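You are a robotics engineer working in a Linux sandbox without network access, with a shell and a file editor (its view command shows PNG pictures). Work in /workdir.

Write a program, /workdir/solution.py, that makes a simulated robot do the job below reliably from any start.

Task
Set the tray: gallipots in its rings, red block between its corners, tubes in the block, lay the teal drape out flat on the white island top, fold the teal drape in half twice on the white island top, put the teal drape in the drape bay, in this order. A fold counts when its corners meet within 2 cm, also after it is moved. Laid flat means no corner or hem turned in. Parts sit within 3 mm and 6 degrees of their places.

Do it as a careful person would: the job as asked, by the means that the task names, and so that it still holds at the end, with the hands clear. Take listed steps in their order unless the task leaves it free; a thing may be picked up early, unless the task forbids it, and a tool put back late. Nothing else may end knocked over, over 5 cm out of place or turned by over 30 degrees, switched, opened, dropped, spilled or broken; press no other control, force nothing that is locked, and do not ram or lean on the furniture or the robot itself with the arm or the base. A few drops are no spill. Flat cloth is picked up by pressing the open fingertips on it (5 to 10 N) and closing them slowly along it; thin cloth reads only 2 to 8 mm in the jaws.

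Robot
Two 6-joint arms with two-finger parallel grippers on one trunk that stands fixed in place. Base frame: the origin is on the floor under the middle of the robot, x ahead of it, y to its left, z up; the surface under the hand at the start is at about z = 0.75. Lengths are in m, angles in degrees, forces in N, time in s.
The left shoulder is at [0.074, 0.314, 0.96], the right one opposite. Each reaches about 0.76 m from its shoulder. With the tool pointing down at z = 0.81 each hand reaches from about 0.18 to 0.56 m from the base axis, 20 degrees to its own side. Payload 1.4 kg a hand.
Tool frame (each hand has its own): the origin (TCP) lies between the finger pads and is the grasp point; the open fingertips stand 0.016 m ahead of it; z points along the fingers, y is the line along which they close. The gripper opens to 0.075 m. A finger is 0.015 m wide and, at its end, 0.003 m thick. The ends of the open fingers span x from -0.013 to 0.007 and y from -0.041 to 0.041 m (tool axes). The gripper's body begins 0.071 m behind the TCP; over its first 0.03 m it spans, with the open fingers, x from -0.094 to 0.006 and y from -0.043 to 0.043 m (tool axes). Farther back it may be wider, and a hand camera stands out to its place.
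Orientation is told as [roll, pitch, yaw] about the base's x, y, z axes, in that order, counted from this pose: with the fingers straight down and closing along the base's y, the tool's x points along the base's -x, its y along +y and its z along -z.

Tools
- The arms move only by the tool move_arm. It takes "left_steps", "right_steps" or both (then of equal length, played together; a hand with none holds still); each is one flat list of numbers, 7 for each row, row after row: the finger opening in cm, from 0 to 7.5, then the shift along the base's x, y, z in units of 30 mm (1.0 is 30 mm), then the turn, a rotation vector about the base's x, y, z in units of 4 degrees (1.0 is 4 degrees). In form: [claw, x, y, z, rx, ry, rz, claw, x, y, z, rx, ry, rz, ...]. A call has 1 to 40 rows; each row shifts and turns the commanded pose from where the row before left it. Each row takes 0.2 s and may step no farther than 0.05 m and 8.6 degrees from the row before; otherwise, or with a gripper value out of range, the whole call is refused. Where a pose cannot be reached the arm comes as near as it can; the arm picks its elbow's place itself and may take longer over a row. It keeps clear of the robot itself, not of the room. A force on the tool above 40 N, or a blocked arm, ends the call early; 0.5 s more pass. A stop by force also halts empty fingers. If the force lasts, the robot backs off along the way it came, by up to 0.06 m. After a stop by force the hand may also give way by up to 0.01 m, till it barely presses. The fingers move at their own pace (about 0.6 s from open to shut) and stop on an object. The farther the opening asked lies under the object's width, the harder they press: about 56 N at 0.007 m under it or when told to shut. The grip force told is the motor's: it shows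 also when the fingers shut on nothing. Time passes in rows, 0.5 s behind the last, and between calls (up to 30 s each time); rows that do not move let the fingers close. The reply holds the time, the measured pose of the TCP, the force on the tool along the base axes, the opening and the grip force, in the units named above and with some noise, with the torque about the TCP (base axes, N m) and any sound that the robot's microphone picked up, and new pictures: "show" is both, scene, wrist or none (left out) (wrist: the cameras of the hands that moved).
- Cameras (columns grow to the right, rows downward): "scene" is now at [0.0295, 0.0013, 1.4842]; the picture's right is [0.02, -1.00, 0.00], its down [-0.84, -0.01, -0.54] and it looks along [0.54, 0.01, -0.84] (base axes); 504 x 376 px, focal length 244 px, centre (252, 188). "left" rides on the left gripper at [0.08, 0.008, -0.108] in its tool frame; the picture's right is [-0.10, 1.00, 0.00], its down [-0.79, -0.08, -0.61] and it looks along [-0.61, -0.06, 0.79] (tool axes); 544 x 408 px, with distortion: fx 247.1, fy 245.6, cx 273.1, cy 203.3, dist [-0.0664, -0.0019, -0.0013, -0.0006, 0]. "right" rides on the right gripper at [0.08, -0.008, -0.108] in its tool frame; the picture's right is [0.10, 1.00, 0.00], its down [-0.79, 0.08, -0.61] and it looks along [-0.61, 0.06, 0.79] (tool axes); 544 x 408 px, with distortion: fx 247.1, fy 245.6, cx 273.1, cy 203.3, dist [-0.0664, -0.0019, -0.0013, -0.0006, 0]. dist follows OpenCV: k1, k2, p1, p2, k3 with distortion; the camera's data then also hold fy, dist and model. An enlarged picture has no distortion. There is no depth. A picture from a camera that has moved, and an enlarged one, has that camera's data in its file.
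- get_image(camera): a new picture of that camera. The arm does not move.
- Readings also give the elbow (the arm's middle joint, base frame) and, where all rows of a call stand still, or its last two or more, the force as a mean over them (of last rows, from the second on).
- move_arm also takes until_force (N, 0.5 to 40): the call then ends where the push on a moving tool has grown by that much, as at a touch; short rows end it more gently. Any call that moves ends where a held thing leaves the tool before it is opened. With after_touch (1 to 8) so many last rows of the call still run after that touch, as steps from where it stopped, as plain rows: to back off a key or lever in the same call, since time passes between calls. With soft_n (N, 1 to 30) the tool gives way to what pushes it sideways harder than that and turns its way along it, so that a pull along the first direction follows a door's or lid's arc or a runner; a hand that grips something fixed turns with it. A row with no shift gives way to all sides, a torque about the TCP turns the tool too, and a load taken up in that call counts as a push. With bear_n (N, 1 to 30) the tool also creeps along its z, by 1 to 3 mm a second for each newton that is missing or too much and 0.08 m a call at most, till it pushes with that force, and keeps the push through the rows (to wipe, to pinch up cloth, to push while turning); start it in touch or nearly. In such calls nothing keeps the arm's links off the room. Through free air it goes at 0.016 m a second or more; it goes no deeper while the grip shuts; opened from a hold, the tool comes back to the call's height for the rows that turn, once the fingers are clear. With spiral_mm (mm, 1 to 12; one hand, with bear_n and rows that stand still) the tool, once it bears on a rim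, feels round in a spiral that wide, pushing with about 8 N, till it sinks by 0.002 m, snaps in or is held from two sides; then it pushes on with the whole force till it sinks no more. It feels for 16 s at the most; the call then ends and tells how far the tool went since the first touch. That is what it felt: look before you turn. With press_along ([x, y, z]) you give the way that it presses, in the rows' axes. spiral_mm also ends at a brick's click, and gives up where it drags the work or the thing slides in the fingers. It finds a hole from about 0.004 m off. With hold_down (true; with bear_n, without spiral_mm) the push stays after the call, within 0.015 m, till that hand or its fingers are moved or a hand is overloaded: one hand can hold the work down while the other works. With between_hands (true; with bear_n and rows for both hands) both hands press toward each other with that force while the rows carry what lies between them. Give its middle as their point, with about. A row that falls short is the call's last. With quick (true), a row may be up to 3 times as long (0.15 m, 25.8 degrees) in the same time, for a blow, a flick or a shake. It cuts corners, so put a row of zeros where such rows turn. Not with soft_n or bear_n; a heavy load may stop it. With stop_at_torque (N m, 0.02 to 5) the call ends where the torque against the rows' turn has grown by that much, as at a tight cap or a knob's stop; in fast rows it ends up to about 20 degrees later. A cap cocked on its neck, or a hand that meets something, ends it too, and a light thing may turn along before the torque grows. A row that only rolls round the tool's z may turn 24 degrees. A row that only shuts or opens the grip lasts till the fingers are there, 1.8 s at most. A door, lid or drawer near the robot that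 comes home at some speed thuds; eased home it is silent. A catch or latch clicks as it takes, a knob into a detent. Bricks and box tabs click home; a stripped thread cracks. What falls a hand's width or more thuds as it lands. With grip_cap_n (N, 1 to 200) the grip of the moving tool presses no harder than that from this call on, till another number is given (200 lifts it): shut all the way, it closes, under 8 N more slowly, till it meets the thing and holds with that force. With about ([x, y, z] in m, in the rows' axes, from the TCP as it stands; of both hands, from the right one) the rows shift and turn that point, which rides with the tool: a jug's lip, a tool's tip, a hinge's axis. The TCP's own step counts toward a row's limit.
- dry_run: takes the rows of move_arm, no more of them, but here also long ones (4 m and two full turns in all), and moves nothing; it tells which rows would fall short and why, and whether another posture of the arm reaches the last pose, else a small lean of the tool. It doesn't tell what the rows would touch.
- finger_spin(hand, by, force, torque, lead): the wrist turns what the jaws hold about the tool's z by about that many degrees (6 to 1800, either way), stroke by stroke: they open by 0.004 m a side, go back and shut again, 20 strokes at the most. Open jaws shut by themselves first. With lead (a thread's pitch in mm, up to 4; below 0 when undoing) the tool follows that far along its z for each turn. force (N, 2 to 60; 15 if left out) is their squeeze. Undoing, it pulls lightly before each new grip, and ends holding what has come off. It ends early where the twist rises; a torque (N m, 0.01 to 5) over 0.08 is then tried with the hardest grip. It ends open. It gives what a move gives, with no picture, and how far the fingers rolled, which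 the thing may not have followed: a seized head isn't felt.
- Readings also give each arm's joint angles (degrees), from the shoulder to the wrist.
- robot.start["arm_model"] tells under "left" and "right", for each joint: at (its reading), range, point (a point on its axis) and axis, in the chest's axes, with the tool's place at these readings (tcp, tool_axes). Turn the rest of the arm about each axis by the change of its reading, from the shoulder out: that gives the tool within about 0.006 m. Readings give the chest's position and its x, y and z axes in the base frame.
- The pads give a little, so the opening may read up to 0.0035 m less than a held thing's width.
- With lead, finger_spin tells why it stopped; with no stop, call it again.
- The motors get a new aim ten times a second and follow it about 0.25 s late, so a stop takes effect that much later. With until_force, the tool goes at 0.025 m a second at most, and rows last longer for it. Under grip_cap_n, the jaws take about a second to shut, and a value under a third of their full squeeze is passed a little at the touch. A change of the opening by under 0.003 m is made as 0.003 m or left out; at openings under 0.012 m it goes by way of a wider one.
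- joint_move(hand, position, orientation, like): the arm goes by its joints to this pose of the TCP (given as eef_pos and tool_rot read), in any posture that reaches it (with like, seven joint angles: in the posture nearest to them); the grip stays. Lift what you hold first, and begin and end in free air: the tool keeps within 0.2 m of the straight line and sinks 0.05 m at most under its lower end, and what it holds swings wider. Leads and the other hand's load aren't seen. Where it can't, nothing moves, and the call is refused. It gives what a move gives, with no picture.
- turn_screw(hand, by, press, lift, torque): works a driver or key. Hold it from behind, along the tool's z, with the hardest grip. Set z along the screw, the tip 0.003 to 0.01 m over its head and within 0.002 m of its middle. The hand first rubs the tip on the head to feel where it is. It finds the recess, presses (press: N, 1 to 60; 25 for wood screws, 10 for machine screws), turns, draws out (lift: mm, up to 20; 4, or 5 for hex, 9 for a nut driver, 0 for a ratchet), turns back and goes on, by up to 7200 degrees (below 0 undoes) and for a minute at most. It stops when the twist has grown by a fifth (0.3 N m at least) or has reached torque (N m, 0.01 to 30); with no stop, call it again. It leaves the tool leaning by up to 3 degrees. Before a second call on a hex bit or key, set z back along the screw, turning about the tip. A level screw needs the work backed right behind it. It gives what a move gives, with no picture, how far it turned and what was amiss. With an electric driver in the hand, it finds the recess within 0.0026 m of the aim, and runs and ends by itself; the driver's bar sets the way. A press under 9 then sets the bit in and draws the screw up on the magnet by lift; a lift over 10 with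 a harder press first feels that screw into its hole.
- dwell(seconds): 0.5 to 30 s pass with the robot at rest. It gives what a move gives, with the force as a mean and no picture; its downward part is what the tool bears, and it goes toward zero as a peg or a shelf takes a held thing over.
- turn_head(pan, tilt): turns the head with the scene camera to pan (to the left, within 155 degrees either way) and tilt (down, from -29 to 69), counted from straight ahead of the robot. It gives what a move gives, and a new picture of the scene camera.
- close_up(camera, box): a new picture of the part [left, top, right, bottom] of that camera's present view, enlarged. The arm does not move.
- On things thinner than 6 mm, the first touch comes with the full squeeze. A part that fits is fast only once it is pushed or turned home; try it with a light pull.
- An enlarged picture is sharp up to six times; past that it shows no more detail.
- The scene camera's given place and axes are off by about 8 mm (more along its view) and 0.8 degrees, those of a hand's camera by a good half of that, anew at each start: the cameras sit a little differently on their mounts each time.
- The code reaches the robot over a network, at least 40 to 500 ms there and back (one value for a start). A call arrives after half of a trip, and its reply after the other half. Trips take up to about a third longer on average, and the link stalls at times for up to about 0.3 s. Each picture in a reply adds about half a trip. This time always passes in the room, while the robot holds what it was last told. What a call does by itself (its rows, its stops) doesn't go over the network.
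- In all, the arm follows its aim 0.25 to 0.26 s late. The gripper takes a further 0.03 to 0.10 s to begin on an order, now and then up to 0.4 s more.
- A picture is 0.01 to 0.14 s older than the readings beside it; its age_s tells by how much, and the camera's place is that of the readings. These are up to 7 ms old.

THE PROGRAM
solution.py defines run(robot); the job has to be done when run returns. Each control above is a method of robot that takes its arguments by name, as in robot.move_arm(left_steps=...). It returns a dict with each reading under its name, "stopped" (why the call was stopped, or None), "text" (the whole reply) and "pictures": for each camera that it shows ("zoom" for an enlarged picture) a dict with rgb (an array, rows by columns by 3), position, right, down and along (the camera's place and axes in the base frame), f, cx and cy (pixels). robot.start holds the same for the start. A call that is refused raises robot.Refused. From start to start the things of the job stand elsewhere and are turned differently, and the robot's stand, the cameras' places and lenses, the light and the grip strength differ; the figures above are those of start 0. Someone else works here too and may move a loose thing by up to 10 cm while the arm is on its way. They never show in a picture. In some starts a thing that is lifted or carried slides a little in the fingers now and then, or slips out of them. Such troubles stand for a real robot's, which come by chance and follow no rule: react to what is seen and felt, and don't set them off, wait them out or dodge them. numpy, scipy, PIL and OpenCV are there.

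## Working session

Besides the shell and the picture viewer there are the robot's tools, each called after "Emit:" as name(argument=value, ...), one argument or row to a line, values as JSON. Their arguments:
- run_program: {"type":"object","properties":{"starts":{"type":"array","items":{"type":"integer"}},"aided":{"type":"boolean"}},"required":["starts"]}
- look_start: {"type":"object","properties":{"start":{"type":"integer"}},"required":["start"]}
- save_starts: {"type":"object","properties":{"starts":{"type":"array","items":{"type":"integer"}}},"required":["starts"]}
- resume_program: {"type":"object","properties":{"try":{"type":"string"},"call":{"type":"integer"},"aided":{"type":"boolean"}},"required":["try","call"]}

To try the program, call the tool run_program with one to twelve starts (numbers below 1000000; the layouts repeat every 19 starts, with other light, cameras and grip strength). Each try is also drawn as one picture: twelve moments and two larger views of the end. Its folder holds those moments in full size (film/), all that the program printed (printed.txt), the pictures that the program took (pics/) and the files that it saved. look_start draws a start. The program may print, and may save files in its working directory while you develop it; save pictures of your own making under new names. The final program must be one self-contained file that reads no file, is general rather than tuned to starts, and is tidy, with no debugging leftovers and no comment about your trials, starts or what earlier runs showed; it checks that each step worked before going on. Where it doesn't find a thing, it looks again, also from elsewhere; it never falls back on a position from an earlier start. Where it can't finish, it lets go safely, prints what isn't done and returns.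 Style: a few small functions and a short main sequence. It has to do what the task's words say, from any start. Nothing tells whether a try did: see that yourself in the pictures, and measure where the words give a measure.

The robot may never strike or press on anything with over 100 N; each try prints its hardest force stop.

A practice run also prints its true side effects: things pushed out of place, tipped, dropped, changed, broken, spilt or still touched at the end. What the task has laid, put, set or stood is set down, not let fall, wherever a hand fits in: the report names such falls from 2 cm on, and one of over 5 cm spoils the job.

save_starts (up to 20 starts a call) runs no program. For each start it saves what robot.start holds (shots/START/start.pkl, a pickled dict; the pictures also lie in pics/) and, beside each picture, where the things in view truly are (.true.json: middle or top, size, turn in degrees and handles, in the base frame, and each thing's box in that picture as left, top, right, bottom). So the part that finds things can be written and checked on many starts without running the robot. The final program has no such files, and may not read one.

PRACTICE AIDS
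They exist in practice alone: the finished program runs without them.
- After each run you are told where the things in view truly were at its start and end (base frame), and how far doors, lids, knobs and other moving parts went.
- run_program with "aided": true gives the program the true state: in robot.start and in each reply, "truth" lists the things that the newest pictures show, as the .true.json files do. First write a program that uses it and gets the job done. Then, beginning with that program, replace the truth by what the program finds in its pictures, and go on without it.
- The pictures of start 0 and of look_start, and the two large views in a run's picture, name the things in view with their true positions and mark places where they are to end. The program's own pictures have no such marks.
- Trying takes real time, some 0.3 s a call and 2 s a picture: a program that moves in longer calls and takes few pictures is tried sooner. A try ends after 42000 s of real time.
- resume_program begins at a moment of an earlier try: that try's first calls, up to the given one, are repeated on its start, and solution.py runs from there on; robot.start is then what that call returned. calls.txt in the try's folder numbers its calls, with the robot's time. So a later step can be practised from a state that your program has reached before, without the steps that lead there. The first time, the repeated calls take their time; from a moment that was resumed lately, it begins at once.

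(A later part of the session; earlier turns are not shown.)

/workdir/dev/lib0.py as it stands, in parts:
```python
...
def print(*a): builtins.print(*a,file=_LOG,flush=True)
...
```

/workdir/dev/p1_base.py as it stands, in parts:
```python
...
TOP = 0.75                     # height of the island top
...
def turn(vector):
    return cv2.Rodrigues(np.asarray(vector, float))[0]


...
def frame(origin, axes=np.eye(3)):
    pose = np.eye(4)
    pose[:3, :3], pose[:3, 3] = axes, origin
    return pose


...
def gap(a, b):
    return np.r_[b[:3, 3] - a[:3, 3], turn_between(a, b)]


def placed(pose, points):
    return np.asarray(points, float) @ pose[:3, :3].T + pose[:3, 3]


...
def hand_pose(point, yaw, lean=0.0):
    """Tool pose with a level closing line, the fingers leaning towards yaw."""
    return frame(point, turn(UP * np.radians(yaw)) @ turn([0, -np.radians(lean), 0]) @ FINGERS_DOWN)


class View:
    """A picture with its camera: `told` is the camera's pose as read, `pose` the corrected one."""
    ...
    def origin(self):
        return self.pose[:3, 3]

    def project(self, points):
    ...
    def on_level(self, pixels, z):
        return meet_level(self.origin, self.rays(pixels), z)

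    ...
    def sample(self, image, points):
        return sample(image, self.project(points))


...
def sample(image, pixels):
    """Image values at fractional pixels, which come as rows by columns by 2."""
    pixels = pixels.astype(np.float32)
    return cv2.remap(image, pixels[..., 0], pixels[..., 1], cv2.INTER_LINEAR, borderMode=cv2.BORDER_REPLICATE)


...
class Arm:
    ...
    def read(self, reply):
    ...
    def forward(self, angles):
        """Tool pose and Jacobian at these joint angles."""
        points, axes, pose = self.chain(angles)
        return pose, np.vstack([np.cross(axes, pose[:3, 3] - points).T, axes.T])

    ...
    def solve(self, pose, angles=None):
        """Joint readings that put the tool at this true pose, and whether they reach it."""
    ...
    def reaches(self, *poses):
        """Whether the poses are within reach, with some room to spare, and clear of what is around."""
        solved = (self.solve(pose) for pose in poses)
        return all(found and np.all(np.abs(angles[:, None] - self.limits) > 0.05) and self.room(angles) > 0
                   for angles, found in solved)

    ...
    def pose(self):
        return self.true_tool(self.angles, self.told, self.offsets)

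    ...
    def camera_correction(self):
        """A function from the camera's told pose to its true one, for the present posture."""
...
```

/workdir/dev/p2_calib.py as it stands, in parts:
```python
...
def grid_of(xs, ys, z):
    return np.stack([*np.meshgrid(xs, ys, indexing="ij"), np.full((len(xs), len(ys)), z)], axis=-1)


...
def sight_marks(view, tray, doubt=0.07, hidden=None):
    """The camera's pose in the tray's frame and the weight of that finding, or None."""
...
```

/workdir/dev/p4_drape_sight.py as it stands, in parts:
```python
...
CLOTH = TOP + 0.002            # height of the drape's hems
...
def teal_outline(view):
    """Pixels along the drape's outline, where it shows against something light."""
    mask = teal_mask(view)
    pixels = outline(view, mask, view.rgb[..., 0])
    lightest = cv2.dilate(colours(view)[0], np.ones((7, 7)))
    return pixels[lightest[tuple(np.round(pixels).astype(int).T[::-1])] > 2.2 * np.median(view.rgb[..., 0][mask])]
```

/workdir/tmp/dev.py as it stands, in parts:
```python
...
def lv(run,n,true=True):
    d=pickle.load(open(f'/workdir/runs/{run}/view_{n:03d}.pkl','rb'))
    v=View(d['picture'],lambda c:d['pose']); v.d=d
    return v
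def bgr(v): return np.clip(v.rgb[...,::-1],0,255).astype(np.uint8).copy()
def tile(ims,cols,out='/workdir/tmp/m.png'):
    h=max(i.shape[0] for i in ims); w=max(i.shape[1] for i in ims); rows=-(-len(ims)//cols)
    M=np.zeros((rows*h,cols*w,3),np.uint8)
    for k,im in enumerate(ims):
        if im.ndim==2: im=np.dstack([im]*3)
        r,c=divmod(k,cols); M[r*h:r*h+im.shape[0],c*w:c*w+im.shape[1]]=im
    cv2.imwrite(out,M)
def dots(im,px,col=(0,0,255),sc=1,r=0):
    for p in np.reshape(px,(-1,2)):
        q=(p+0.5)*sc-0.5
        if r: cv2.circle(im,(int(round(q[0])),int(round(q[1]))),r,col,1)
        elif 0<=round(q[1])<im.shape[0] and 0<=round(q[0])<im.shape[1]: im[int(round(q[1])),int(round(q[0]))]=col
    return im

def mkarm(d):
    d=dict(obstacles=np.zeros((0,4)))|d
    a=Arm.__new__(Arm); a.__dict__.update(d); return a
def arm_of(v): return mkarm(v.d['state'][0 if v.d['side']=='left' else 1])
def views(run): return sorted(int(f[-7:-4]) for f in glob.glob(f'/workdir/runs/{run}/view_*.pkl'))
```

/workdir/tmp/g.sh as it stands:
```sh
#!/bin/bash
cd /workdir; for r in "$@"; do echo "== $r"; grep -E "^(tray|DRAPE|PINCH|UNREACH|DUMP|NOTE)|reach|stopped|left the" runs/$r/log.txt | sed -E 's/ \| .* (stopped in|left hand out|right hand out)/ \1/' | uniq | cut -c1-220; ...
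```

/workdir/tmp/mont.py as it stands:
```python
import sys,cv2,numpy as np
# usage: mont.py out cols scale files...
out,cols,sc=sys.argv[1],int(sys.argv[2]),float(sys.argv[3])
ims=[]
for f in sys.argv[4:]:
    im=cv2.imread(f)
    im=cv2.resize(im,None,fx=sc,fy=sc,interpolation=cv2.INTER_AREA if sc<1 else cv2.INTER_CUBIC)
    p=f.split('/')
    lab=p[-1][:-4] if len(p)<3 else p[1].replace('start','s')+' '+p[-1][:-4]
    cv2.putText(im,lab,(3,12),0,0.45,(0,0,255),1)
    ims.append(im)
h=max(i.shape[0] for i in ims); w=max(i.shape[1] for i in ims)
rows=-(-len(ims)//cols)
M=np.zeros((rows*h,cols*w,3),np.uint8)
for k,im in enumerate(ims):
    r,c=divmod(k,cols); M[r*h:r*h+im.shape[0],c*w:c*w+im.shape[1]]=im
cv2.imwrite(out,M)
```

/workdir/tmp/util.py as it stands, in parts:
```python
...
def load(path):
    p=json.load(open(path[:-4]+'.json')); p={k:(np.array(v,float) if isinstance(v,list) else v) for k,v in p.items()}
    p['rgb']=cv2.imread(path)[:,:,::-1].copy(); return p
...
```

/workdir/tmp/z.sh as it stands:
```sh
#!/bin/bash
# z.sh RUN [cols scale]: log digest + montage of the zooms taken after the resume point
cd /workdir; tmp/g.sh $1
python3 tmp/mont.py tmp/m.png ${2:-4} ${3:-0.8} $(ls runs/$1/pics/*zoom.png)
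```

```bash
cd /workdir && cut -c1-260 runs/032_start14/log.txt | head -75
```

```text
#48 get_image t=None {'camera': 'scene'} taken
DRAPE [[232, -75, 751], [222, -424, 751], [627, -436, 751], [634, -81, 752]] {'top_z': 0.759, 'lies_open': 0.99}
#49 move_arm t=111.3 | r n=19 at [ 0.5436 -0.0915  0.815 ] err [1.4 1.8 0.1][ 0.1 -0.2  0.4 -0.9 -0.2 -0.1] F[-1.9 -2.1 -0.6] w=0.0397 g=0.1 
#50 get_image t=None {'camera': 'right'} taken
NOTE edge 94 -0.004106267817923058
#51 move_arm t=113.0 | r n=2 at [ 0.5403 -0.0913  0.7745] err [-2.  -2.  -2.5][-0.1  0.   0.4  0.  -0.   0. ] F[-5.9 -3.   1.4] w=0.0397 g=0.0 
#52 move_arm t=115.2 | r n=7 at [ 0.5412 -0.0886  0.7622] err [-1.1  0.7 -2.8][ 0.2  0.1  0.4 -0.5 -0.  -0.5] F[ 0.2  0.6 10.3] w=0.0397 g=0.0 
#53 move_arm t=117.5 | r n=5 at [ 0.5424 -0.1002  0.7629] err [ 0.5  7.2 -1.7][ 0.7 -0.1  0.8 -1.8 -0.   0.3] F[3.  1.4 9. ] w=0.0026 g=22.1 
#54 move_arm t=118.9 | r n=3 at [ 0.5409 -0.106   0.773 ] err [-1.1  1.4 -3.7][ 0.1  0.4  0.  -0.2 -0.2 -0.2] F[-3.8 -1.7 -1. ] w=0.0026 g=22.5 
PINCH right 0.0026
#55 close_up t=None {'camera': 'right', 'box': [125, 30, 425, 255]}
#56 move_arm t=121.1 | r n=4 at [ 0.5407 -0.1155  0.7781] err [-1.3 -1.8 -3.2][ 0.   0.1  0.3 -0.1  0.5 -0. ] F[ 5.8  2.1 -2.1] w=0.0026 g=22.0 
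#57 move_arm t=126.8 | l n=24 at [ 0.291  -0.0896  0.8163] err [0.1 0.  0. ][ 0.  -0.3  0.5 -0.4  0.   0. ] F[-1.1  2.1 -0.2] w=0.04 g=0.1 
#58 get_image t=None {'camera': 'left'} taken
NOTE edge 97 -0.008916644571820844
#59 move_arm t=128.5 | l n=2 at [ 0.2917 -0.0788  0.7777] err [ 0.7  1.8 -0.6][-0.2 -0.2  0.6 -0.3 -0.  -0.1] F[ 0.1 -1.2  1.1] w=0.04 g=0.2 
#60 move_arm t=130.7 | l n=7 at [ 0.2909 -0.082   0.7647] err [-0.3 -1.3 -1.6][ 0.2  0.4 -0.3 -0.1  0.2  0. ] F[-1.6  3.8 12.4] w=0.04 g=0.0 
#61 move_arm t=132.5 | l n=5 at [ 0.2912 -0.0911  0.7651] err [ 0.6  7.5 -1.3][-0.5  0.4 -0.4  1.7  0.2 -0.5] F[-1.6  5.7 10.7] w=0.0022 g=52.1 
#62 move_arm t=133.9 | l n=3 at [ 0.2914 -0.0969  0.7762] err [ 0.7  1.8 -1.9][-0.2  0.6 -0.7  0.7 -0.1 -0.2] F[ 2.5 -4.4 -3. ] w=0.0022 g=51.5 
PINCH left 0.0022
#63 close_up t=None {'camera': 'left', 'box': [125, 30, 425, 255]}
#64 move_arm t=137.0 | l n=9 at [ 0.2934 -0.0744  0.9639] err [-0.   0.4 -1.7][ 0.   0.5 -0.5  0.6  0.2  0.1] F[ 1.3 -2.  -2.1] w=0.0022 g=52.2 | r n=9 at [ 0.54   -0.0932  0.9571] err [ 0.1  0.2 -6.3][ 0.   0.   1.4 -1.3  0.   0.1] F[-6.4 -1.4 -2.5] w=0.0026 
#65 get_image t=None {'camera': 'right'} taken
#66 get_image t=None {'camera': 'left'} taken
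#67 get_image t=None {'camera': 'scene'} taken
DRAPE [[236, -52, 956], [218, -270, 751], [631, -284, 751], [590, -59, 931]] {'top_z': 0.963, 'lies_open': 0.58}
#68 close_up t=None {'camera': 'scene', 'box': [197, 116, 401, 268]}
DRAPE [[235, -52, 956], [218, -270, 751], [631, -284, 751], [592, -59, 932]] {'top_z': 0.963, 'lies_open': 0.58}
#69 move_arm t=141.1 | l n=7 at [ 0.2939 -0.1448  0.8496] err [-0.5  1.1 -3.9][-0.   0.3  0.3 -0.1  0.   0.1] F[-4.6  6.  -1.8] w=0.0022 g=52.4 | r n=7 at [ 0.5312 -0.1689  0.8527] err [ 1.  -0.1  1.4][ 0.1 -0.2  0.  -0.2  0.3 -0.2] F[-0.1  0.6  2.5] w=0.0026 
#70 get_image t=None {'camera': 'scene'} taken
DRAPE [[238, -122, 835], [219, -270, 751], [632, -286, 751], [583, -128, 837]] {'top_z': 0.86, 'lies_open': 0.55}
#71 close_up t=None {'camera': 'scene', 'box': [220, 135, 397, 267]}
NOTE clearance 0.03
#72 move_arm t=144.3 | l n=6 at [ 0.2887 -0.2353  0.7785] err [ 3.1 -2.4 -0.7][-0.1  0.8 -1.5 -0.   0.2 -0.4] F[ 4.8 -5.4 -0.3] w=0.0022 g=51.9 | r n=6 at [ 0.5323 -0.2523  0.7786] err [-1.   1.   0.1][-0.  -0.  -0.   0.3 -0.4  0.3] F[0.  1.2 2.4] w=0.0026 g=2
#73 get_image t=None {'camera': 'scene'} taken
DRAPE [[215, -216, 771], [219, -272, 751], [632, -286, 751], [591, -216, 774]] {'top_z': 0.783, 'lies_open': 0.5}
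#74 close_up t=None {'camera': 'scene', 'box': [232, 139, 407, 269]}
DUMP fold1_over at call 74
#75 close_up t=None {'camera': 'right', 'box': [125, 30, 425, 255]}
#76 close_up t=None {'camera': 'left', 'box': [125, 30, 425, 255]}
#77 move_arm t=147.9 | l n=2 at [ 0.2863 -0.2479  0.7823] err [ 2.7 -0.9  5.4][-0.1 -0.4 -0.4  0.2  0.2 -0.4] F[ 3.2 -3.5 -0.1] w=0.0298 g=0.1 | r n=2 at [ 0.5347 -0.2697  0.778 ] err [ 0.3 -1.3  1.6][-0.1 -0.3  0.2 -0.1 -0.  -0.3] F[-2.   0.1  0.1] w=0.0304 g
#78 close_up t=None {'camera': 'right', 'box': [125, 30, 425, 255]}
#79 close_up t=None {'camera': 'left', 'box': [125, 30, 425, 255]}
#80 move_arm t=152.4 | l n=12 at [ 0.2843 -0.2317  0.873 ] err [ 0.2 -0.4 -1.6][-0.   0.3 -0.2 -0.1 -0.2 -0. ] F[ 2.1 -4.2 -1.9] w=0.0298 g=0.0 | r n=12 at [ 0.5365 -0.2509  0.877 ] err [1.5 0.2 2.4][ 0.  -0.1 -0.4  0.1  0.   0.1] F[ 2.8 -0.1 -2.6] w=0.0304 g=
#81 move_arm t=156.2 | r n=15 at [ 0.1722 -0.5319  0.9422] err [ 2.1 -1.9  2.3][ 0.2  0.1 -0.7  0.2  0.   0.2] F[ 1.6 -3.7 -0.1] w=0.0304 g=0.1 
#82 move_arm t=163.7 | l n=33 at [0.1701 0.5327 0.9449] err [0.1 2.7 5. ][-0.2 -0.3 -0.9  0.5  0.  -0.3] F[1.6 4.5 1.4] w=0.0298 g=0.0 
#83 get_image t=None {'camera': 'scene'} taken
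DRAPE [[204, -266, 757], [218, -272, 751], [632, -286, 751], [614, -302, 751]] {'top_z': 0.771, 'lies_open': 0.51}
#84 close_up t=None {'camera': 'scene', 'box': [232, 139, 410, 272]}
DUMP fold1 at call 84
DRAPE [[204, -266, 757], [218, -272, 751], [632, -286, 751], [614, -302, 751]] {'top_z': 0.771, 'lies_open': 0.51}
#85 move_arm t=170.5 | r n=25 at [ 0.2273 -0.2441  0.8176] err [1.6 0.7 1.5][-0.  -0.6  0.1 -0.2 -0.1 -0.1] F[ 3.4 -1.   0.1] w=0.0403 g=0.2 
#86 get_image t=None {'camera': 'right'} taken
NOTE edge 55 -0.010816691039483005
#87 move_arm t=172.4 | r n=3 at [ 0.2119 -0.2448  0.7777] err [-3.  -0.7 -0.6][-0.1 -0.2  0.3  0.4 -0.2 -0.2] F[ 0.5 -1.8  1.9] w=0.0403 g=0.1 
#88 move_arm t=174.7 | r n=7 at [ 0.2119 -0.2449  0.7644] err [-2.9 -0.7 -2. ][ 0.   0.5  0.3 -0.3  0.   0.3] F[-0.4 -0.4  9.3] w=0.0403 g=0.1  right hand out of reach, approached as far as the arm can: row 7 (row 7: the arm would meet the robot's body; short 
#89 move_arm t=175.7 | r n=5 at [ 0.2135 -0.2444  0.7647] err [-19.4   1.3  -0.7][ 2.4 -3.8  4.  -0.7  0.6  2.7] F[-0.9 -1.5  6.3] w=0.033 g=0.1  right hand out of reach, approached as far as the arm can: row 1 (row 1: the arm would meet the robot's body; shor
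#90 move_arm t=177.3 | r n=1 at [ 0.218  -0.2437  0.7653] err [-14.9   2.1   0.2][ 2.3 -3.9  3.9 -1.5  0.6  2.5] F[ 1.1 -0.4  8.3] w=0.0022 g=48.5 
#91 move_arm t=178.5 | r n=2 at [ 0.223  -0.2499  0.7718] err [-9.8 -4.6 -5.8][-0.4  1.1  0.9  0.2  0.2 -0.2] F[-2.8  1.   0.3] w=0.0022 g=48.3 
PINCH right 0.0022
#92 close_up t=None {'camera': 'right', 'box': [125, 30, 425, 255]}
NOTE clearance 0.027
#93 move_arm t=185.2 | l n=27 at [ 0.2308 -0.1212  0.8151] err [-2.2  3.3 -1. ][ 0.  -0.1  0.3  0.5 -0.1  0.4] F[-1.1  4.7  0.1] w=0.04 g=0.0 
#94 get_image t=None {'camera': 'left'} taken
NOTE edge 28 -0.006056194528424746
NOTE clearance 0.023
#95 move_arm t=186.9 | l n=2 at [ 0.233  -0.1326  0.8004] err [ 6.  -8.1 23.1][-0.4 -2.6 -0.6  0.4 -0.2 -0. ] F[-1.   5.   7.4] w=0.0397 g=0.1 
NOTE clearance 0.027
#96 move_arm t=188.0 | l n=7 at [ 0.2328 -0.1361  0.7955] err [  5.6 -11.5  30.4][-0.3 -3.4 -0.8  0.6 -0.5  0.2] F[-1.7  7.  10.8] w=0.04 g=0.1  left hand out of reach, approached as far as the arm can: row 1 (row 1: the arm would meet the robot's body; short 
NOTE clearance 0.029
#97 move_arm t=189.5 | l n=6 at [ 0.2304 -0.1364  0.7928] err [-15.3 -10.5  28.6][ 2.  -4.7  2.  -0.9 -0.   2.1] F[-2.8  7.5 12. ] w=0.0333 g=2.2  left hand out of reach, approached as far as the arm can: row 1 (row 1: the arm would meet the robot's body; shor
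NOTE clearance 0.026
#98 move_arm t=190.7 | l n=1 at [ 0.235  -0.1304  0.7878] err [-10.4  -4.7  23.4][ 1.1 -4.1  2.2 -0.6 -0.1  2.1] F[ 0.8  7.1 11.9] w=0.0 g=37.3 
NOTE clearance 0.026
#99 move_arm t=191.9 | l n=2 at [ 0.2368 -0.1333  0.7837] err [-8.5 -7.6  7.3][ 0.8 -1.4  1.3 -2.1 -1.3  1. ] F[-2.1 11.1 16.2] w=0.0 g=36.6  left hand out of reach, approached as far as the arm can: row 2 (row 2: the arm would meet the other arm; short by 0.0
```

```bash
cd /workdir && tmp/z.sh 032_start14 4 0.7 >/dev/null; ls runs/032_start14/pics
```

```text
063_zoom.json
063_zoom.png
064_scene.json
064_scene.png
066_right.json
066_right.png
073_zoom.json
073_zoom.png
077_left.json
077_left.png
083_zoom.json
083_zoom.png
085_right.json
085_right.png
086_left.json
086_left.png
087_scene.json
087_scene.png
088_zoom.json
088_zoom.png
090_scene.json
090_scene.png
091_zoom.json
091_zoom.png
093_scene.json
093_scene.png
094_zoom.json
094_zoom.png
095_zoom.json
095_zoom.png
096_zoom.json
096_zoom.png
098_zoom.json
098_zoom.png
099_zoom.json
099_zoom.png
105_scene.json
105_scene.png
106_zoom.json
106_zoom.png
108_right.json
108_right.png
115_zoom.json
115_zoom.png
118_left.json
118_left.png
124_zoom.json
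124_zoom.png
```

```bash
cd /workdir && P=runs/032_start14/pics; python3 tmp/mont.py tmp/m.png 4 0.7 $P/077_left.png $P/083_zoom.png $P/086_left.png $P/096_zoom.png $P/088_zoom.png $P/091_zoom.png $P/094_zoom.png $P/106_zoom.png
```

```text
(no output)
```

View /workdir/tmp/m.png

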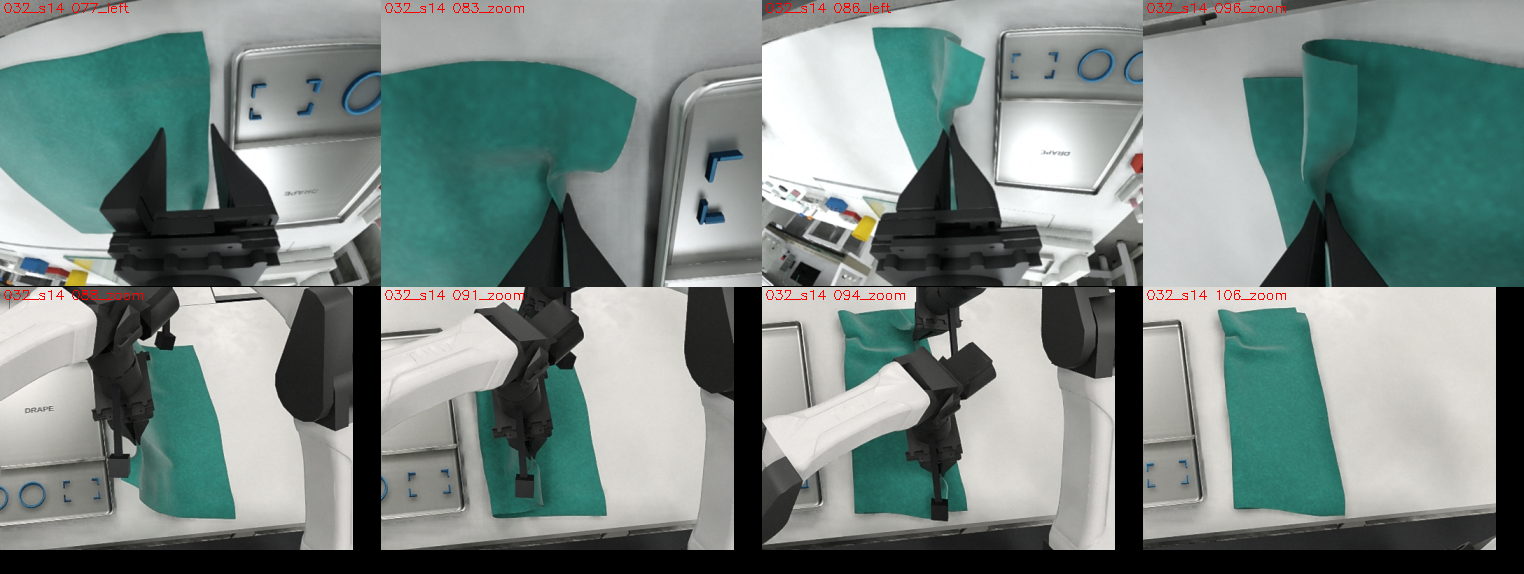

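```bash
cd /workdir && cat > tmp/geo4.py <<'E'
exec(open('/workdir/tmp/dev.py').read())
st=pickle.load(open('runs/012_start14/flat.pkl','rb')); L,R=[mkarm(d) for d in st['arms']]
print(np.degrees(L.limits).round(), np.degrees(L.offsets).round(1))
def at_tip(tip,axes): return frame(tip-axes[:,2]*0.016,axes)
for y in (-0.07,-0.115):
  for z in (1.13,1.08):
    for lean in (0,15,30,45):
      out=[]
      for roll in (0,20,40,50,60,70,80,90):
        ax=turn([0,-np.radians(roll),0])@hand_pose([0,0,0],-90,lean)[:3,:3]
        best=0
        for x in np.arange(0.3,0.75,0.01):
            if L.reaches(at_tip(np.array([x,y,z]),ax)): best=x
        out.append(round(best,2))
      print(y,z,lean,np.array(out))
E
python3 tmp/geo4.py; grep -E "^DRAPE|move_arm" runs/012_start14/log.txt | sed -n 14,50p | cut -c1-230
```

```text
[[-144.  169.]
 [ -84.  114.]
 [  27.  171.]
 [ -84.   84.]
 [   6.  174.]
 [-114.  114.]] [-0.6 -0.1  1.3  1.6  3.2  0.1]
-0.07 1.13 0 [0.   0.   0.   0.   0.42 0.53 0.6  0.64]
-0.07 1.13 15 [0.   0.   0.36 0.47 0.55 0.61 0.66 0.69]
-0.07 1.13 30 [0.   0.32 0.48 0.54 0.6  0.65 0.69 0.72]
-0.07 1.13 45 [0.34 0.43 0.54 0.59 0.63 0.67 0.7  0.72]
-0.07 1.08 0 [0.   0.   0.   0.41 0.51 0.58 0.63 0.66]
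-0.07 1.08 15 [0.   0.   0.46 0.53 0.6  0.65 0.68 0.71]
-0.07 1.08 30 [0.   0.41 0.54 0.59 0.64 0.68 0.71 0.73]
-0.07 1.08 45 [0.4  0.49 0.58 0.63 0.67 0.7  0.72 0.74]
-0.115 1.13 0 [0.   0.   0.   0.   0.   0.42 0.54 0.58]
-0.115 1.13 15 [0.   0.   0.   0.36 0.48 0.56 0.61 0.65]
-0.115 1.13 30 [0.   0.   0.42 0.5  0.56 0.62 0.66 0.68]
-0.115 1.13 45 [0.3  0.39 0.5  0.56 0.6  0.64 0.67 0.7 ]
-0.115 1.08 0 [0.   0.   0.   0.   0.37 0.51 0.57 0.61]
-0.115 1.08 15 [0.   0.   0.37 0.47 0.54 0.6  0.64 0.67]
-0.115 1.08 30 [0.   0.36 0.49 0.55 0.61 0.65 0.68 0.7 ]
-0.115 1.08 45 [0.37 0.45 0.55 0.6  0.64 0.67 0.7  0.71]
#41 move_arm t=93.9 | l n=2 at [ 0.2586 -0.0996  0.7702] err [-0.1 -2.4  3.3][ 0.1 -0.2 -0.5  0.3 -0.   0. ] F[-0.1 -0.2  5.2] w=0.0026 g=11.5 | r n=2 at [ 0.2568 -0.4051  0.7637] err [-1.7  0.5 -3.4][ 0.   0.7  0.2 -0.6  0.2 -0.2
#42 move_arm t=95.9 | l n=5 at [ 0.2581 -0.0974  0.7679] err [-0.6 -0.2  0.9][ 0.1  0.1 -0.5  0.5  0.   0.1] F[-0.9  2.3  5.5] w=0.055 g=0.1 | r n=5 at [ 0.2585 -0.4063  0.7638] err [-0.  -0.7 -3.2][-0.   0.8 -0.  -0.7  0.1 -0.3] 
#43 move_arm t=97.7 | l n=5 at [ 0.2602 -0.0969  0.8153] err [ 1.7  0.2 -1.8][-0.2  0.4 -0.3 -0.   0.1 -0.1] F[-2.1  5.3 -1.2] w=0.055 g=0.1 | r n=5 at [ 0.259  -0.4048  0.8179] err [0.4 0.9 0.9][ 0.2 -0.3  0.1  0.  -0.1  0. ] F[ 
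#44 move_arm t=99.1 | l n=2 at [ 0.2625 -0.0975  0.8712] err [ 2.3 -0.7  1.3][-0.2 -0.2  0.1 -0.3 -0.  -0.2] F[ 2.3 -6.8 -0.9] w=0.055 g=0.2 | r n=2 at [ 0.258  -0.4035  0.8701] err [-0.9  1.3  0.1][ 0.1 -0.2  0.2  0.1  0.   0.2] 
#45 move_arm t=105.2 | l n=26 at [0.1705 0.5306 0.9423] err [0.5 0.5 2.3][ 0.3 -0.3 -0.3  0.1  0.4  0.3] F[1.9 3.6 1.7] w=0.055 g=0.0 | r n=26 at [ 0.1681 -0.5304  0.941 ] err [-2.  -0.4  1. ][-0.2  0.1 -0.3  0.5  0.2 -0.3] F[-1.6
DRAPE [[232, -75, 751], [222, -424, 751], [627, -436, 751], [634, -81, 752]] {'top_z': 0.759, 'lies_open': 0.99}
DRAPE [[232, -75, 751], [222, -424, 751], [627, -436, 751], [634, -81, 752]] {'top_z': 0.759, 'lies_open': 0.99}
#48 move_arm t=112.4 | l n=26 at [ 0.4316 -0.0986  0.8366] err [-1.2 -4.3  0.8][ 0.4  0.6 -1.2  0.3  0.1  0.4] F[ 2.  -1.6  0. ] w=0.04 g=0.0 | r n=26 at [ 0.4264 -0.4082  0.8378] err [ 1.3 -0.2  0.8][-0.1 -0.1 -0.  -0.3 -0.4 -0.4
#49 move_arm t=113.9 | l n=3 at [ 0.4363 -0.0976  0.7833] err [ 3.5 -3.2  5.6][-0.   0.1 -1.4  0.4 -0.1 -0.1] F[-5.3  4.7  2.8] w=0.04 g=0.1 | r n=3 at [ 0.4248 -0.4061  0.7797] err [-0.2  1.9  0.7][ 0.2 -0.2  0.2 -0.  -0.   0.2] 
#50 move_arm t=115.3 | l n=3 at [ 0.4324 -0.0957  0.7692] err [-0.2 -1.5  0.3][ 0.1 -0.1  0.2 -0.4 -0.1  0. ] F[-0.6  0.2  3.9] w=0.04 g=0.0 | r n=3 at [ 0.421  -0.407   0.7668] err [-4.   1.  -3.2][-0.1  0.4  0.2  0.3 -0.1 -0.3] 
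#51 move_arm t=116.3 | l n=1 at [ 0.4328 -0.0959  0.7666] err [ 0.1 -1.6  0.7][ 0.1  0.1 -0.4  0.1  0.1  0. ] F[ 2.2 -3.3 10.9] w=0.04 g=0.1 | r n=1 at [ 0.4196 -0.4083  0.7612] err [-5.3 -0.2 -6. ][ 0.1  0.7  0.3  0.   0.9 -0.1] 
#52 move_arm t=123.7 | l n=5 at [ 0.435  -0.0967  0.7664] err [ 2.3 -2.4  0.6][ 0.   0.2 -0.4 -0.5  0.1  0.1] F[-3.9  3.   8.9] w=0.0035 g=9.0 | r n=5 at [ 0.4202 -0.4076  0.7612] err [-4.7  0.5 -5.9][ 0.2  0.6  0.4 -0.1  0.9  0.2
#53 move_arm t=125.4 | l n=4 at [ 0.4349 -0.0952  0.7802] err [ 2.4 -1.  -5.7][-0.2  0.6  0.1 -1.2 -0.4 -0.1] F[ 3.2 -4.1 -1.1] w=0.0022 g=52.1 | r n=4 at [ 0.4223 -0.4077  0.7855] err [-2.8  0.3 -1.5][-0.1  0.1  0.2  0.1  0.1 -0.
DRAPE [[264, -65, 751], [241, -417, 751], [610, -434, 751], [617, -78, 752]] {'top_z': 0.788, 'lies_open': 0.89}
#56 move_arm t=131.2 | l n=17 at [ 0.5323 -0.1016  0.9602] err [-0.1  0.7  0.3][-0.  -0.3  0.6 -0.4  0.   0.2] F[-8.   6.1 -2.8] w=0.0022 g=51.9 | r n=17 at [ 0.5247 -0.4123  0.9583] err [-0.4 -1.9 -1.7][-0.1  0.6 -0.7  0.5  0.4 -
DRAPE [[526, -84, 760], [527, -436, 757], [543, -441, 764], [558, -94, 766]] {'top_z': 0.963, 'lies_open': 0.09}
#61 move_arm t=137.7 | l n=17 at [ 0.3154 -0.1004  0.7782] err [ 2.9 -3.4  3.5][-0.2 -0.7  0.5 -1.1 -0.1  0.1] F[-5.2  9.2  0.6] w=0.0022 g=52.3 | r n=17 at [ 0.3068 -0.4042  0.7754] err [1.8 0.9 0.5][ 0.3 -0.3  0.2 -0.5 -0.   0.2
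DRAPE [[502, -70, 751], [496, -425, 751], [502, -429, 752], [503, -75, 753]] {'top_z': 0.778, 'lies_open': 0.5}
#64 move_arm t=140.2 | l n=2 at [ 0.3135 -0.0981  0.7781] err [ 1.  -1.   3.2][-0.1 -0.6  0.3 -0.3 -0.2  0.1] F[-2.6  5.4 -0.4] w=0.0403 g=0.0 | r n=2 at [ 0.306  -0.4063  0.7752] err [ 0.9 -1.2  0.2][-0.1 -0.3  0.3 -0.7 -0.  -0.1
#65 move_arm t=141.9 | l n=4 at [ 0.3147 -0.0989  0.8272] err [ 1.2 -0.8 -0.9][-0.1  0.6 -0.9  0.3 -0.  -0.1] F[-0.4  3.2 -1.7] w=0.0403 g=0.0 | r n=4 at [ 0.3032 -0.4064  0.8242] err [-2.8 -0.1 -0.9][-0.3 -0.2  0.5 -0.2  0.  -0.4
#66 move_arm t=143.1 | l n=2 at [ 0.3191 -0.1     0.8679] err [ 4.5 -1.3 -1.9][-0.4 -0.5  1.3 -1.7 -0.  -0.2] F[ 1.  -2.   0.8] w=0.0403 g=0.1 | r n=2 at [ 0.3025 -0.4064  0.87  ] err [-0.7 -0.   0. ][-0.1 -0.1  0.2 -0.  -0.  -0.1
#67 move_arm t=149.4 | l n=27 at [0.168  0.5277 0.9412] err [-2.  -2.4  1. ][ 0.2 -0.4  0.3  0.4  0.6  0.2] F[1.3 2.6 0.1] w=0.0403 g=0.0 | r n=27 at [ 0.1703 -0.5317  0.9398] err [ 0.4 -1.7 -0.1][ 0.2  0.1 -0.1 -0.2  0.5  0.1] F[
DRAPE [[502, -70, 751], [496, -425, 751], [502, -429, 752], [503, -75, 753]] {'top_z': 0.778, 'lies_open': 0.51}
```

```bash
cd /workdir && cat > tmp/t1.py <<'E'
exec(open('/workdir/tmp/dev.py').read())
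run='032_start14'
def ext(v,guess,d,r=0.04):
    p=v.on_level(teal_outline(v),CLOTH); p=p[np.linalg.norm((p-guess)[:,:2],axis=1)<r]
    return p[(p@d).argmax()] if len(p) else np.full(3,np.nan)
T0=np.array([[232, -75, 751], [222, -424, 751], [627, -436, 751], [634, -81, 752]])/1e3
T1=np.array([[236, -52, 956], [218, -270, 751], [631, -284, 751], [590, -59, 931]])/1e3
T2=np.array([[204, -266, 757], [218, -272, 751], [632, -286, 751], [614, -302, 751]])/1e3
D=np.array([[-1,1,0],[-1,-1,0],[1,-1,0],[1,1,0]])
ims=[]
for n,T,ks in [(48,T0,range(4)),(50,T0,[3]),(58,T0,[0]),(65,T1,[2]),(66,T1,[1]),(68,T1,[1,2]),(84,T2,[0,1,2,3])]:
    v=lv(run,n); im=bgr(v); dots(im,teal_outline(v)); dots(im,v.project(T[list(ks)]),(255,0,0),r=4); ims.append(im)
    for k in ks: print(n,v.d['side'],'ABCD'[k],((ext(v,T[k],D[k])-T[k])*1000).round(1),v.origin.round(3))
tile(ims[1:],3)
E
python3 tmp/t1.py
```

```text
48 None A [-1.9  4.2  1. ] [ 0.027 -0.003  1.481]
48 None B [9.6 4.6 1. ] [ 0.027 -0.003  1.481]
48 None C [-1.8 12.8  1. ] [ 0.027 -0.003  1.481]
48 None D [-3.8  7.1  0. ] [ 0.027 -0.003  1.481]
50 right D [-10.2   7.1   0. ] [ 0.437 -0.101  0.881]
58 left A [-6.2  3.7  1. ] [ 0.204 -0.075  0.922]
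65 right C [-3.3 11.5  1. ] [ 0.434 -0.13   1.014]
66 left B [ 8.  -0.7  1. ] [ 0.207 -0.036  1.064]
68 None B [2.1 4.9 1. ] [ 0.027 -0.003  1.481]
68 None C [ 0.2 14.4  1. ] [ 0.027 -0.003  1.481]
84 None A [ 2.5 39.2 -5. ] [ 0.027 -0.003  1.481]
84 None B [-12.1   8.2   1. ] [ 0.027 -0.003  1.481]
84 None C [-1.6 12.5  1. ] [ 0.027 -0.003  1.481]
84 None D [18.5 35.1  1. ] [ 0.027 -0.003  1.481]
```

View /workdir/tmp/m.png

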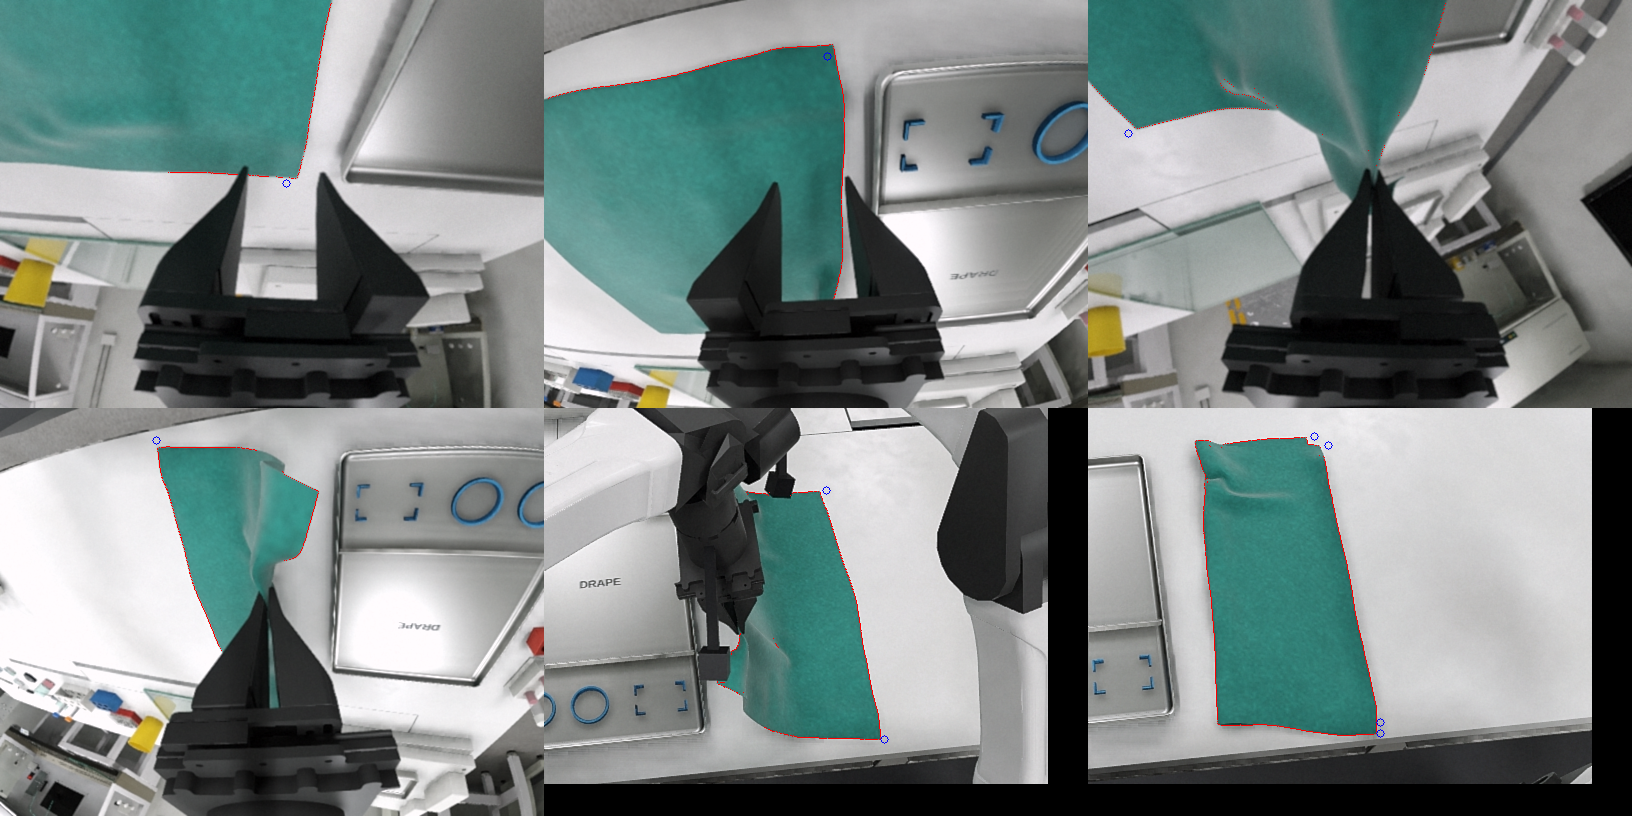

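```bash
cd /workdir && cat > tmp/t1.py <<'E'
exec(open('/workdir/tmp/dev.py').read())
import json
from PIL import Image
run='032_start14'
st=pickle.load(open(f'runs/{run}/fold1_over.pkl','rb')); L,R=[mkarm(d) for d in st['arms']]
ims=[]
T=np.array([[215, -216, 771], [219, -272, 751], [632, -286, 751], [591, -216, 774]])/1e3
for a,f,ks in ((L,'096',(0,1)),(R,'095',(2,3))):
    p=json.load(open(f'runs/{run}/pics/{f}_zoom.json')); p['rgb']=np.array(Image.open(f'runs/{run}/pics/{f}_zoom.png'))[...,:3]
    v=View(p,a.camera_correction()); im=bgr(v); dots(im,v.project(T[list(ks)]),(255,0,0),r=4); dots(im,v.project(placed(a.pose,[0,0,0.016])),(0,255,255),r=4); ims.append(im)
    q=v.on_level(teal_outline(v),CLOTH); d=np.array([-1 if a is L else 1,-1,0]); print(a.side,'free',q[(q@d).argmax()],'tip',placed(a.pose,[0,0,0.016]),a.pose[:3,2],np.degrees(a.angles).round())
tile(ims,2)
E
python3 tmp/t1.py
```

```text
left free [ 0.2342 -0.2753  0.752 ] tip [ 0.2895 -0.2404  0.7633] [ 0.052  -0.3183 -0.9466] [62. 76. 30. 54. 81. 60.]
right free [ 0.5701 -0.2809  0.752 ] tip [ 0.5388 -0.2502  0.7641] [ 0.4073  0.135  -0.9033] [ 2. 44. 92. 19. 83.  5.]
```

View /workdir/tmp/m.png

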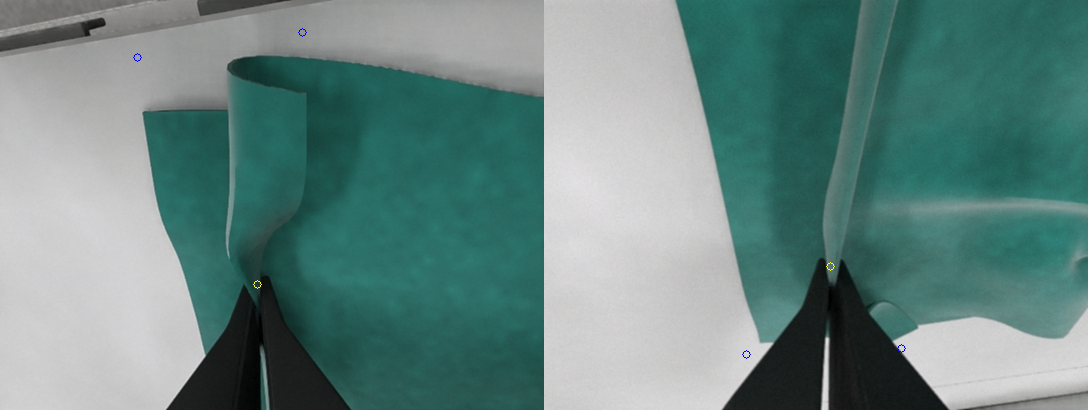

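```bash
cd /workdir && cat > tmp/t1.py <<'E'
exec(open('/workdir/tmp/dev.py').read())
def report(run,ns,tray):
  for n in ns:
    v=lv(run,n)
    if not v.d['side']: continue
    a=arm_of(v); s=sight_marks(v,tray,0.03)
    if not s: print(run,n,a.side,'none'); continue
    true=tray@s[0]; tool=true@np.linalg.inv(v.pose)@a.pose; g=gap(a.pose,tool)
    J=a.forward(a.angles+a.offsets)[1]
    print(run,n,a.side,np.degrees(a.angles).round(),'tool err',(g[:3]*1000).round(1),np.degrees(g[3:]).round(1),'dq',np.degrees(np.linalg.solve(J,g)).round(1),'sd',(np.sqrt(np.diag(s[1]))[3:]*57).round(1))
st=pickle.load(open('runs/012_start14/flat.pkl','rb')); tray=st['tray']
report('011_start14',views('011_start14'),tray)
for r in sorted(glob.glob('runs/0[23]*_start14')):
    r=r[5:]; report(r,[n for n in views(r) if lv(r,n).d['side']=='left'],tray)
E
python3 tmp/t1.py 2>&1 | grep -v none
```

```text
011_start14 5 left [ 45.  20. 102.  49.  86. -25.] tool err [ 2.  23.2 -1.2] [ 4.6 -0.2  1.7] dq [-1.3 -0.2  0.6  2.7  3.4 -0.1] sd [0.3 0.8 0.1]
011_start14 7 left [41. 41. 86. 54. 90. 10.] tool err [-1.8 21.5  1.2] [ 3.9 -0.1  1. ] dq [-0.9 -1.1  2.   1.6  3.   0. ] sd [0.2 0.7 0.1]
011_start14 9 left [ 43.  18. 109.  43. 102.  52.] tool err [  42.3   36.3 -101.6] [ 48.6 -15.4  36.1] dq [ 13.6  31.1 -18.3  18.5  52.9  43. ] sd [0.1 0.2 0.3]
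011_start14 11 left [ 46.   7. 130.  15.  98.  13.] tool err [-1.4 24.7 -7. ] [4.2 0.1 2.5] dq [-1.2 -0.7  1.8  1.9  3.1 -0.1] sd [0.2 0.3 0.1]
011_start14 14 right [54. 40. 71. 63. 98. 54.] tool err [-0.2 -3.  -6.3] [-0.1  0.4 -3.6] dq [-0.4 -0.2  1.7 -0.8  0.   3.3] sd [0.2 0.5 0.1]
011_start14 16 right [53. 69. 32. 78. 90. 14.] tool err [ 1.   2.  -7.6] [-1.2  0.2 -3.6] dq [-0.1  3.8 -5.8  2.9  0.6  3.6] sd [0.2 0.5 0.1]
011_start14 18 right [ 56.  37.  81.  48.  84. -22.] tool err [ 0.   3.9 -6.5] [-1.3  0.9 -3.6] dq [ 0.3  2.6 -2.8  1.5  0.9  3.8] sd [0.3 0.5 0.1]
011_start14 20 right [ 57.  26. 105.  22.  98.  17.] tool err [ 2.1 -0.6 -5.7] [ 0.1  1.9 -2.9] dq [-0.7  1.4 -1.1  1.  -0.5  2.7] sd [0.1 0.3 0.1]
024_start14 51 left [ 67.  29. 104.  20.  95.  18.] tool err [ 2.3  1.5 -2.9] [1.2 1.3 0.1] dq [-0.7  1.3 -1.8  2.1 -0.8 -0.3] sd [0.5 0.4 0.4]
024_start14 79 left [ 67.  27. 111.  11.  96.  17.] tool err [ 2.4  1.4 -3.3] [ 1.1  1.  -0.1] dq [-0.6  1.1 -1.4  1.7 -0.7 -0.4] sd [0.5 0.3 0.5]
026_start14 51 left [64. 52. 64. 61. 86. 16.] tool err [0.3 3.3 0.2] [ 0.1 -0.1  0. ] dq [-0.2 -0.7  1.2 -0.4  0.1 -0.1] sd [0.4 0.7 0.2]
029_start14 51 left [64. 52. 64. 61. 86. 16.] tool err [0.2 3.3 0.3] [ 0.2 -0.1  0. ] dq [-0.2 -0.6  1.1 -0.4  0.1 -0.1] sd [0.4 0.6 0.2]
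032_start14 58 left [56. 50. 68. 56. 89. 55.] tool err [ 1.   0.1 -1.8] [1.2 0.7 0.2] dq [-0.1  1.7 -2.6  2.3  0.1  0.1] sd [0.3 0.3 0.2]
032_start14 66 left [52. 32. 67. 65. 80. 51.] tool err [-3.7 -0.1 -1. ] [ 0.8  0.3 -0.2] dq [ 0.5  0.3 -0.5  0.9  0.3  0.3] sd [0.4 0.6 0.2]
```

```bash
cd /workdir && cat > tmp/t1.py <<'E'
exec(open('/workdir/tmp/dev.py').read())
import json
from PIL import Image
run='032_start14'
st=pickle.load(open(f'runs/{run}/fold1_over.pkl','rb')); L,R=[mkarm(d) for d in st['arms']]
p=json.load(open(f'runs/{run}/pics/096_zoom.json')); print(p); p['rgb']=np.array(Image.open(f'runs/{run}/pics/096_zoom.png'))[...,:3]
v=View(p,L.camera_correction())
def rect(v,z=TOP):
    g=grid_of(np.arange(0.33,0.17,-0.0004),np.arange(-0.05,-0.34,-0.0004),z); im=np.clip(v.sample(v.rgb,g)[...,::-1],0,255).astype(np.uint8).copy()
    for x in (0.21,0.23,0.25): cv2.line(im,(0,int((0.33-x)/0.0004)),(30,int((0.33-x)/0.0004)),(0,0,255))
    for x in (0.21,): cv2.line(im,(0,int((0.33-x)/0.0004)),(800,int((0.33-x)/0.0004)),(0,0,255))
    return im
tile([rect(v),rect(lv(run,74)),rect(lv(run,66)),rect(lv(run,58))],2)
E
python3 tmp/t1.py; grep -h "island top" runs/032_start14/pics/*true.json | head -1 | cut -c1-100
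```

```text
{'position': [0.1994, -0.1987, 0.8825], 'right': [0.1565, 0.9136, -0.3752], 'down': [0.7706, 0.1247, 0.6251], 'along': [0.6178, -0.387, -0.6845], 'f': 418.4, 'cx': 267.7, 'cy': 317.2, 'age_s': 0.025}grep: runs/032_start14/pics/*true.json: No such file or directory
```

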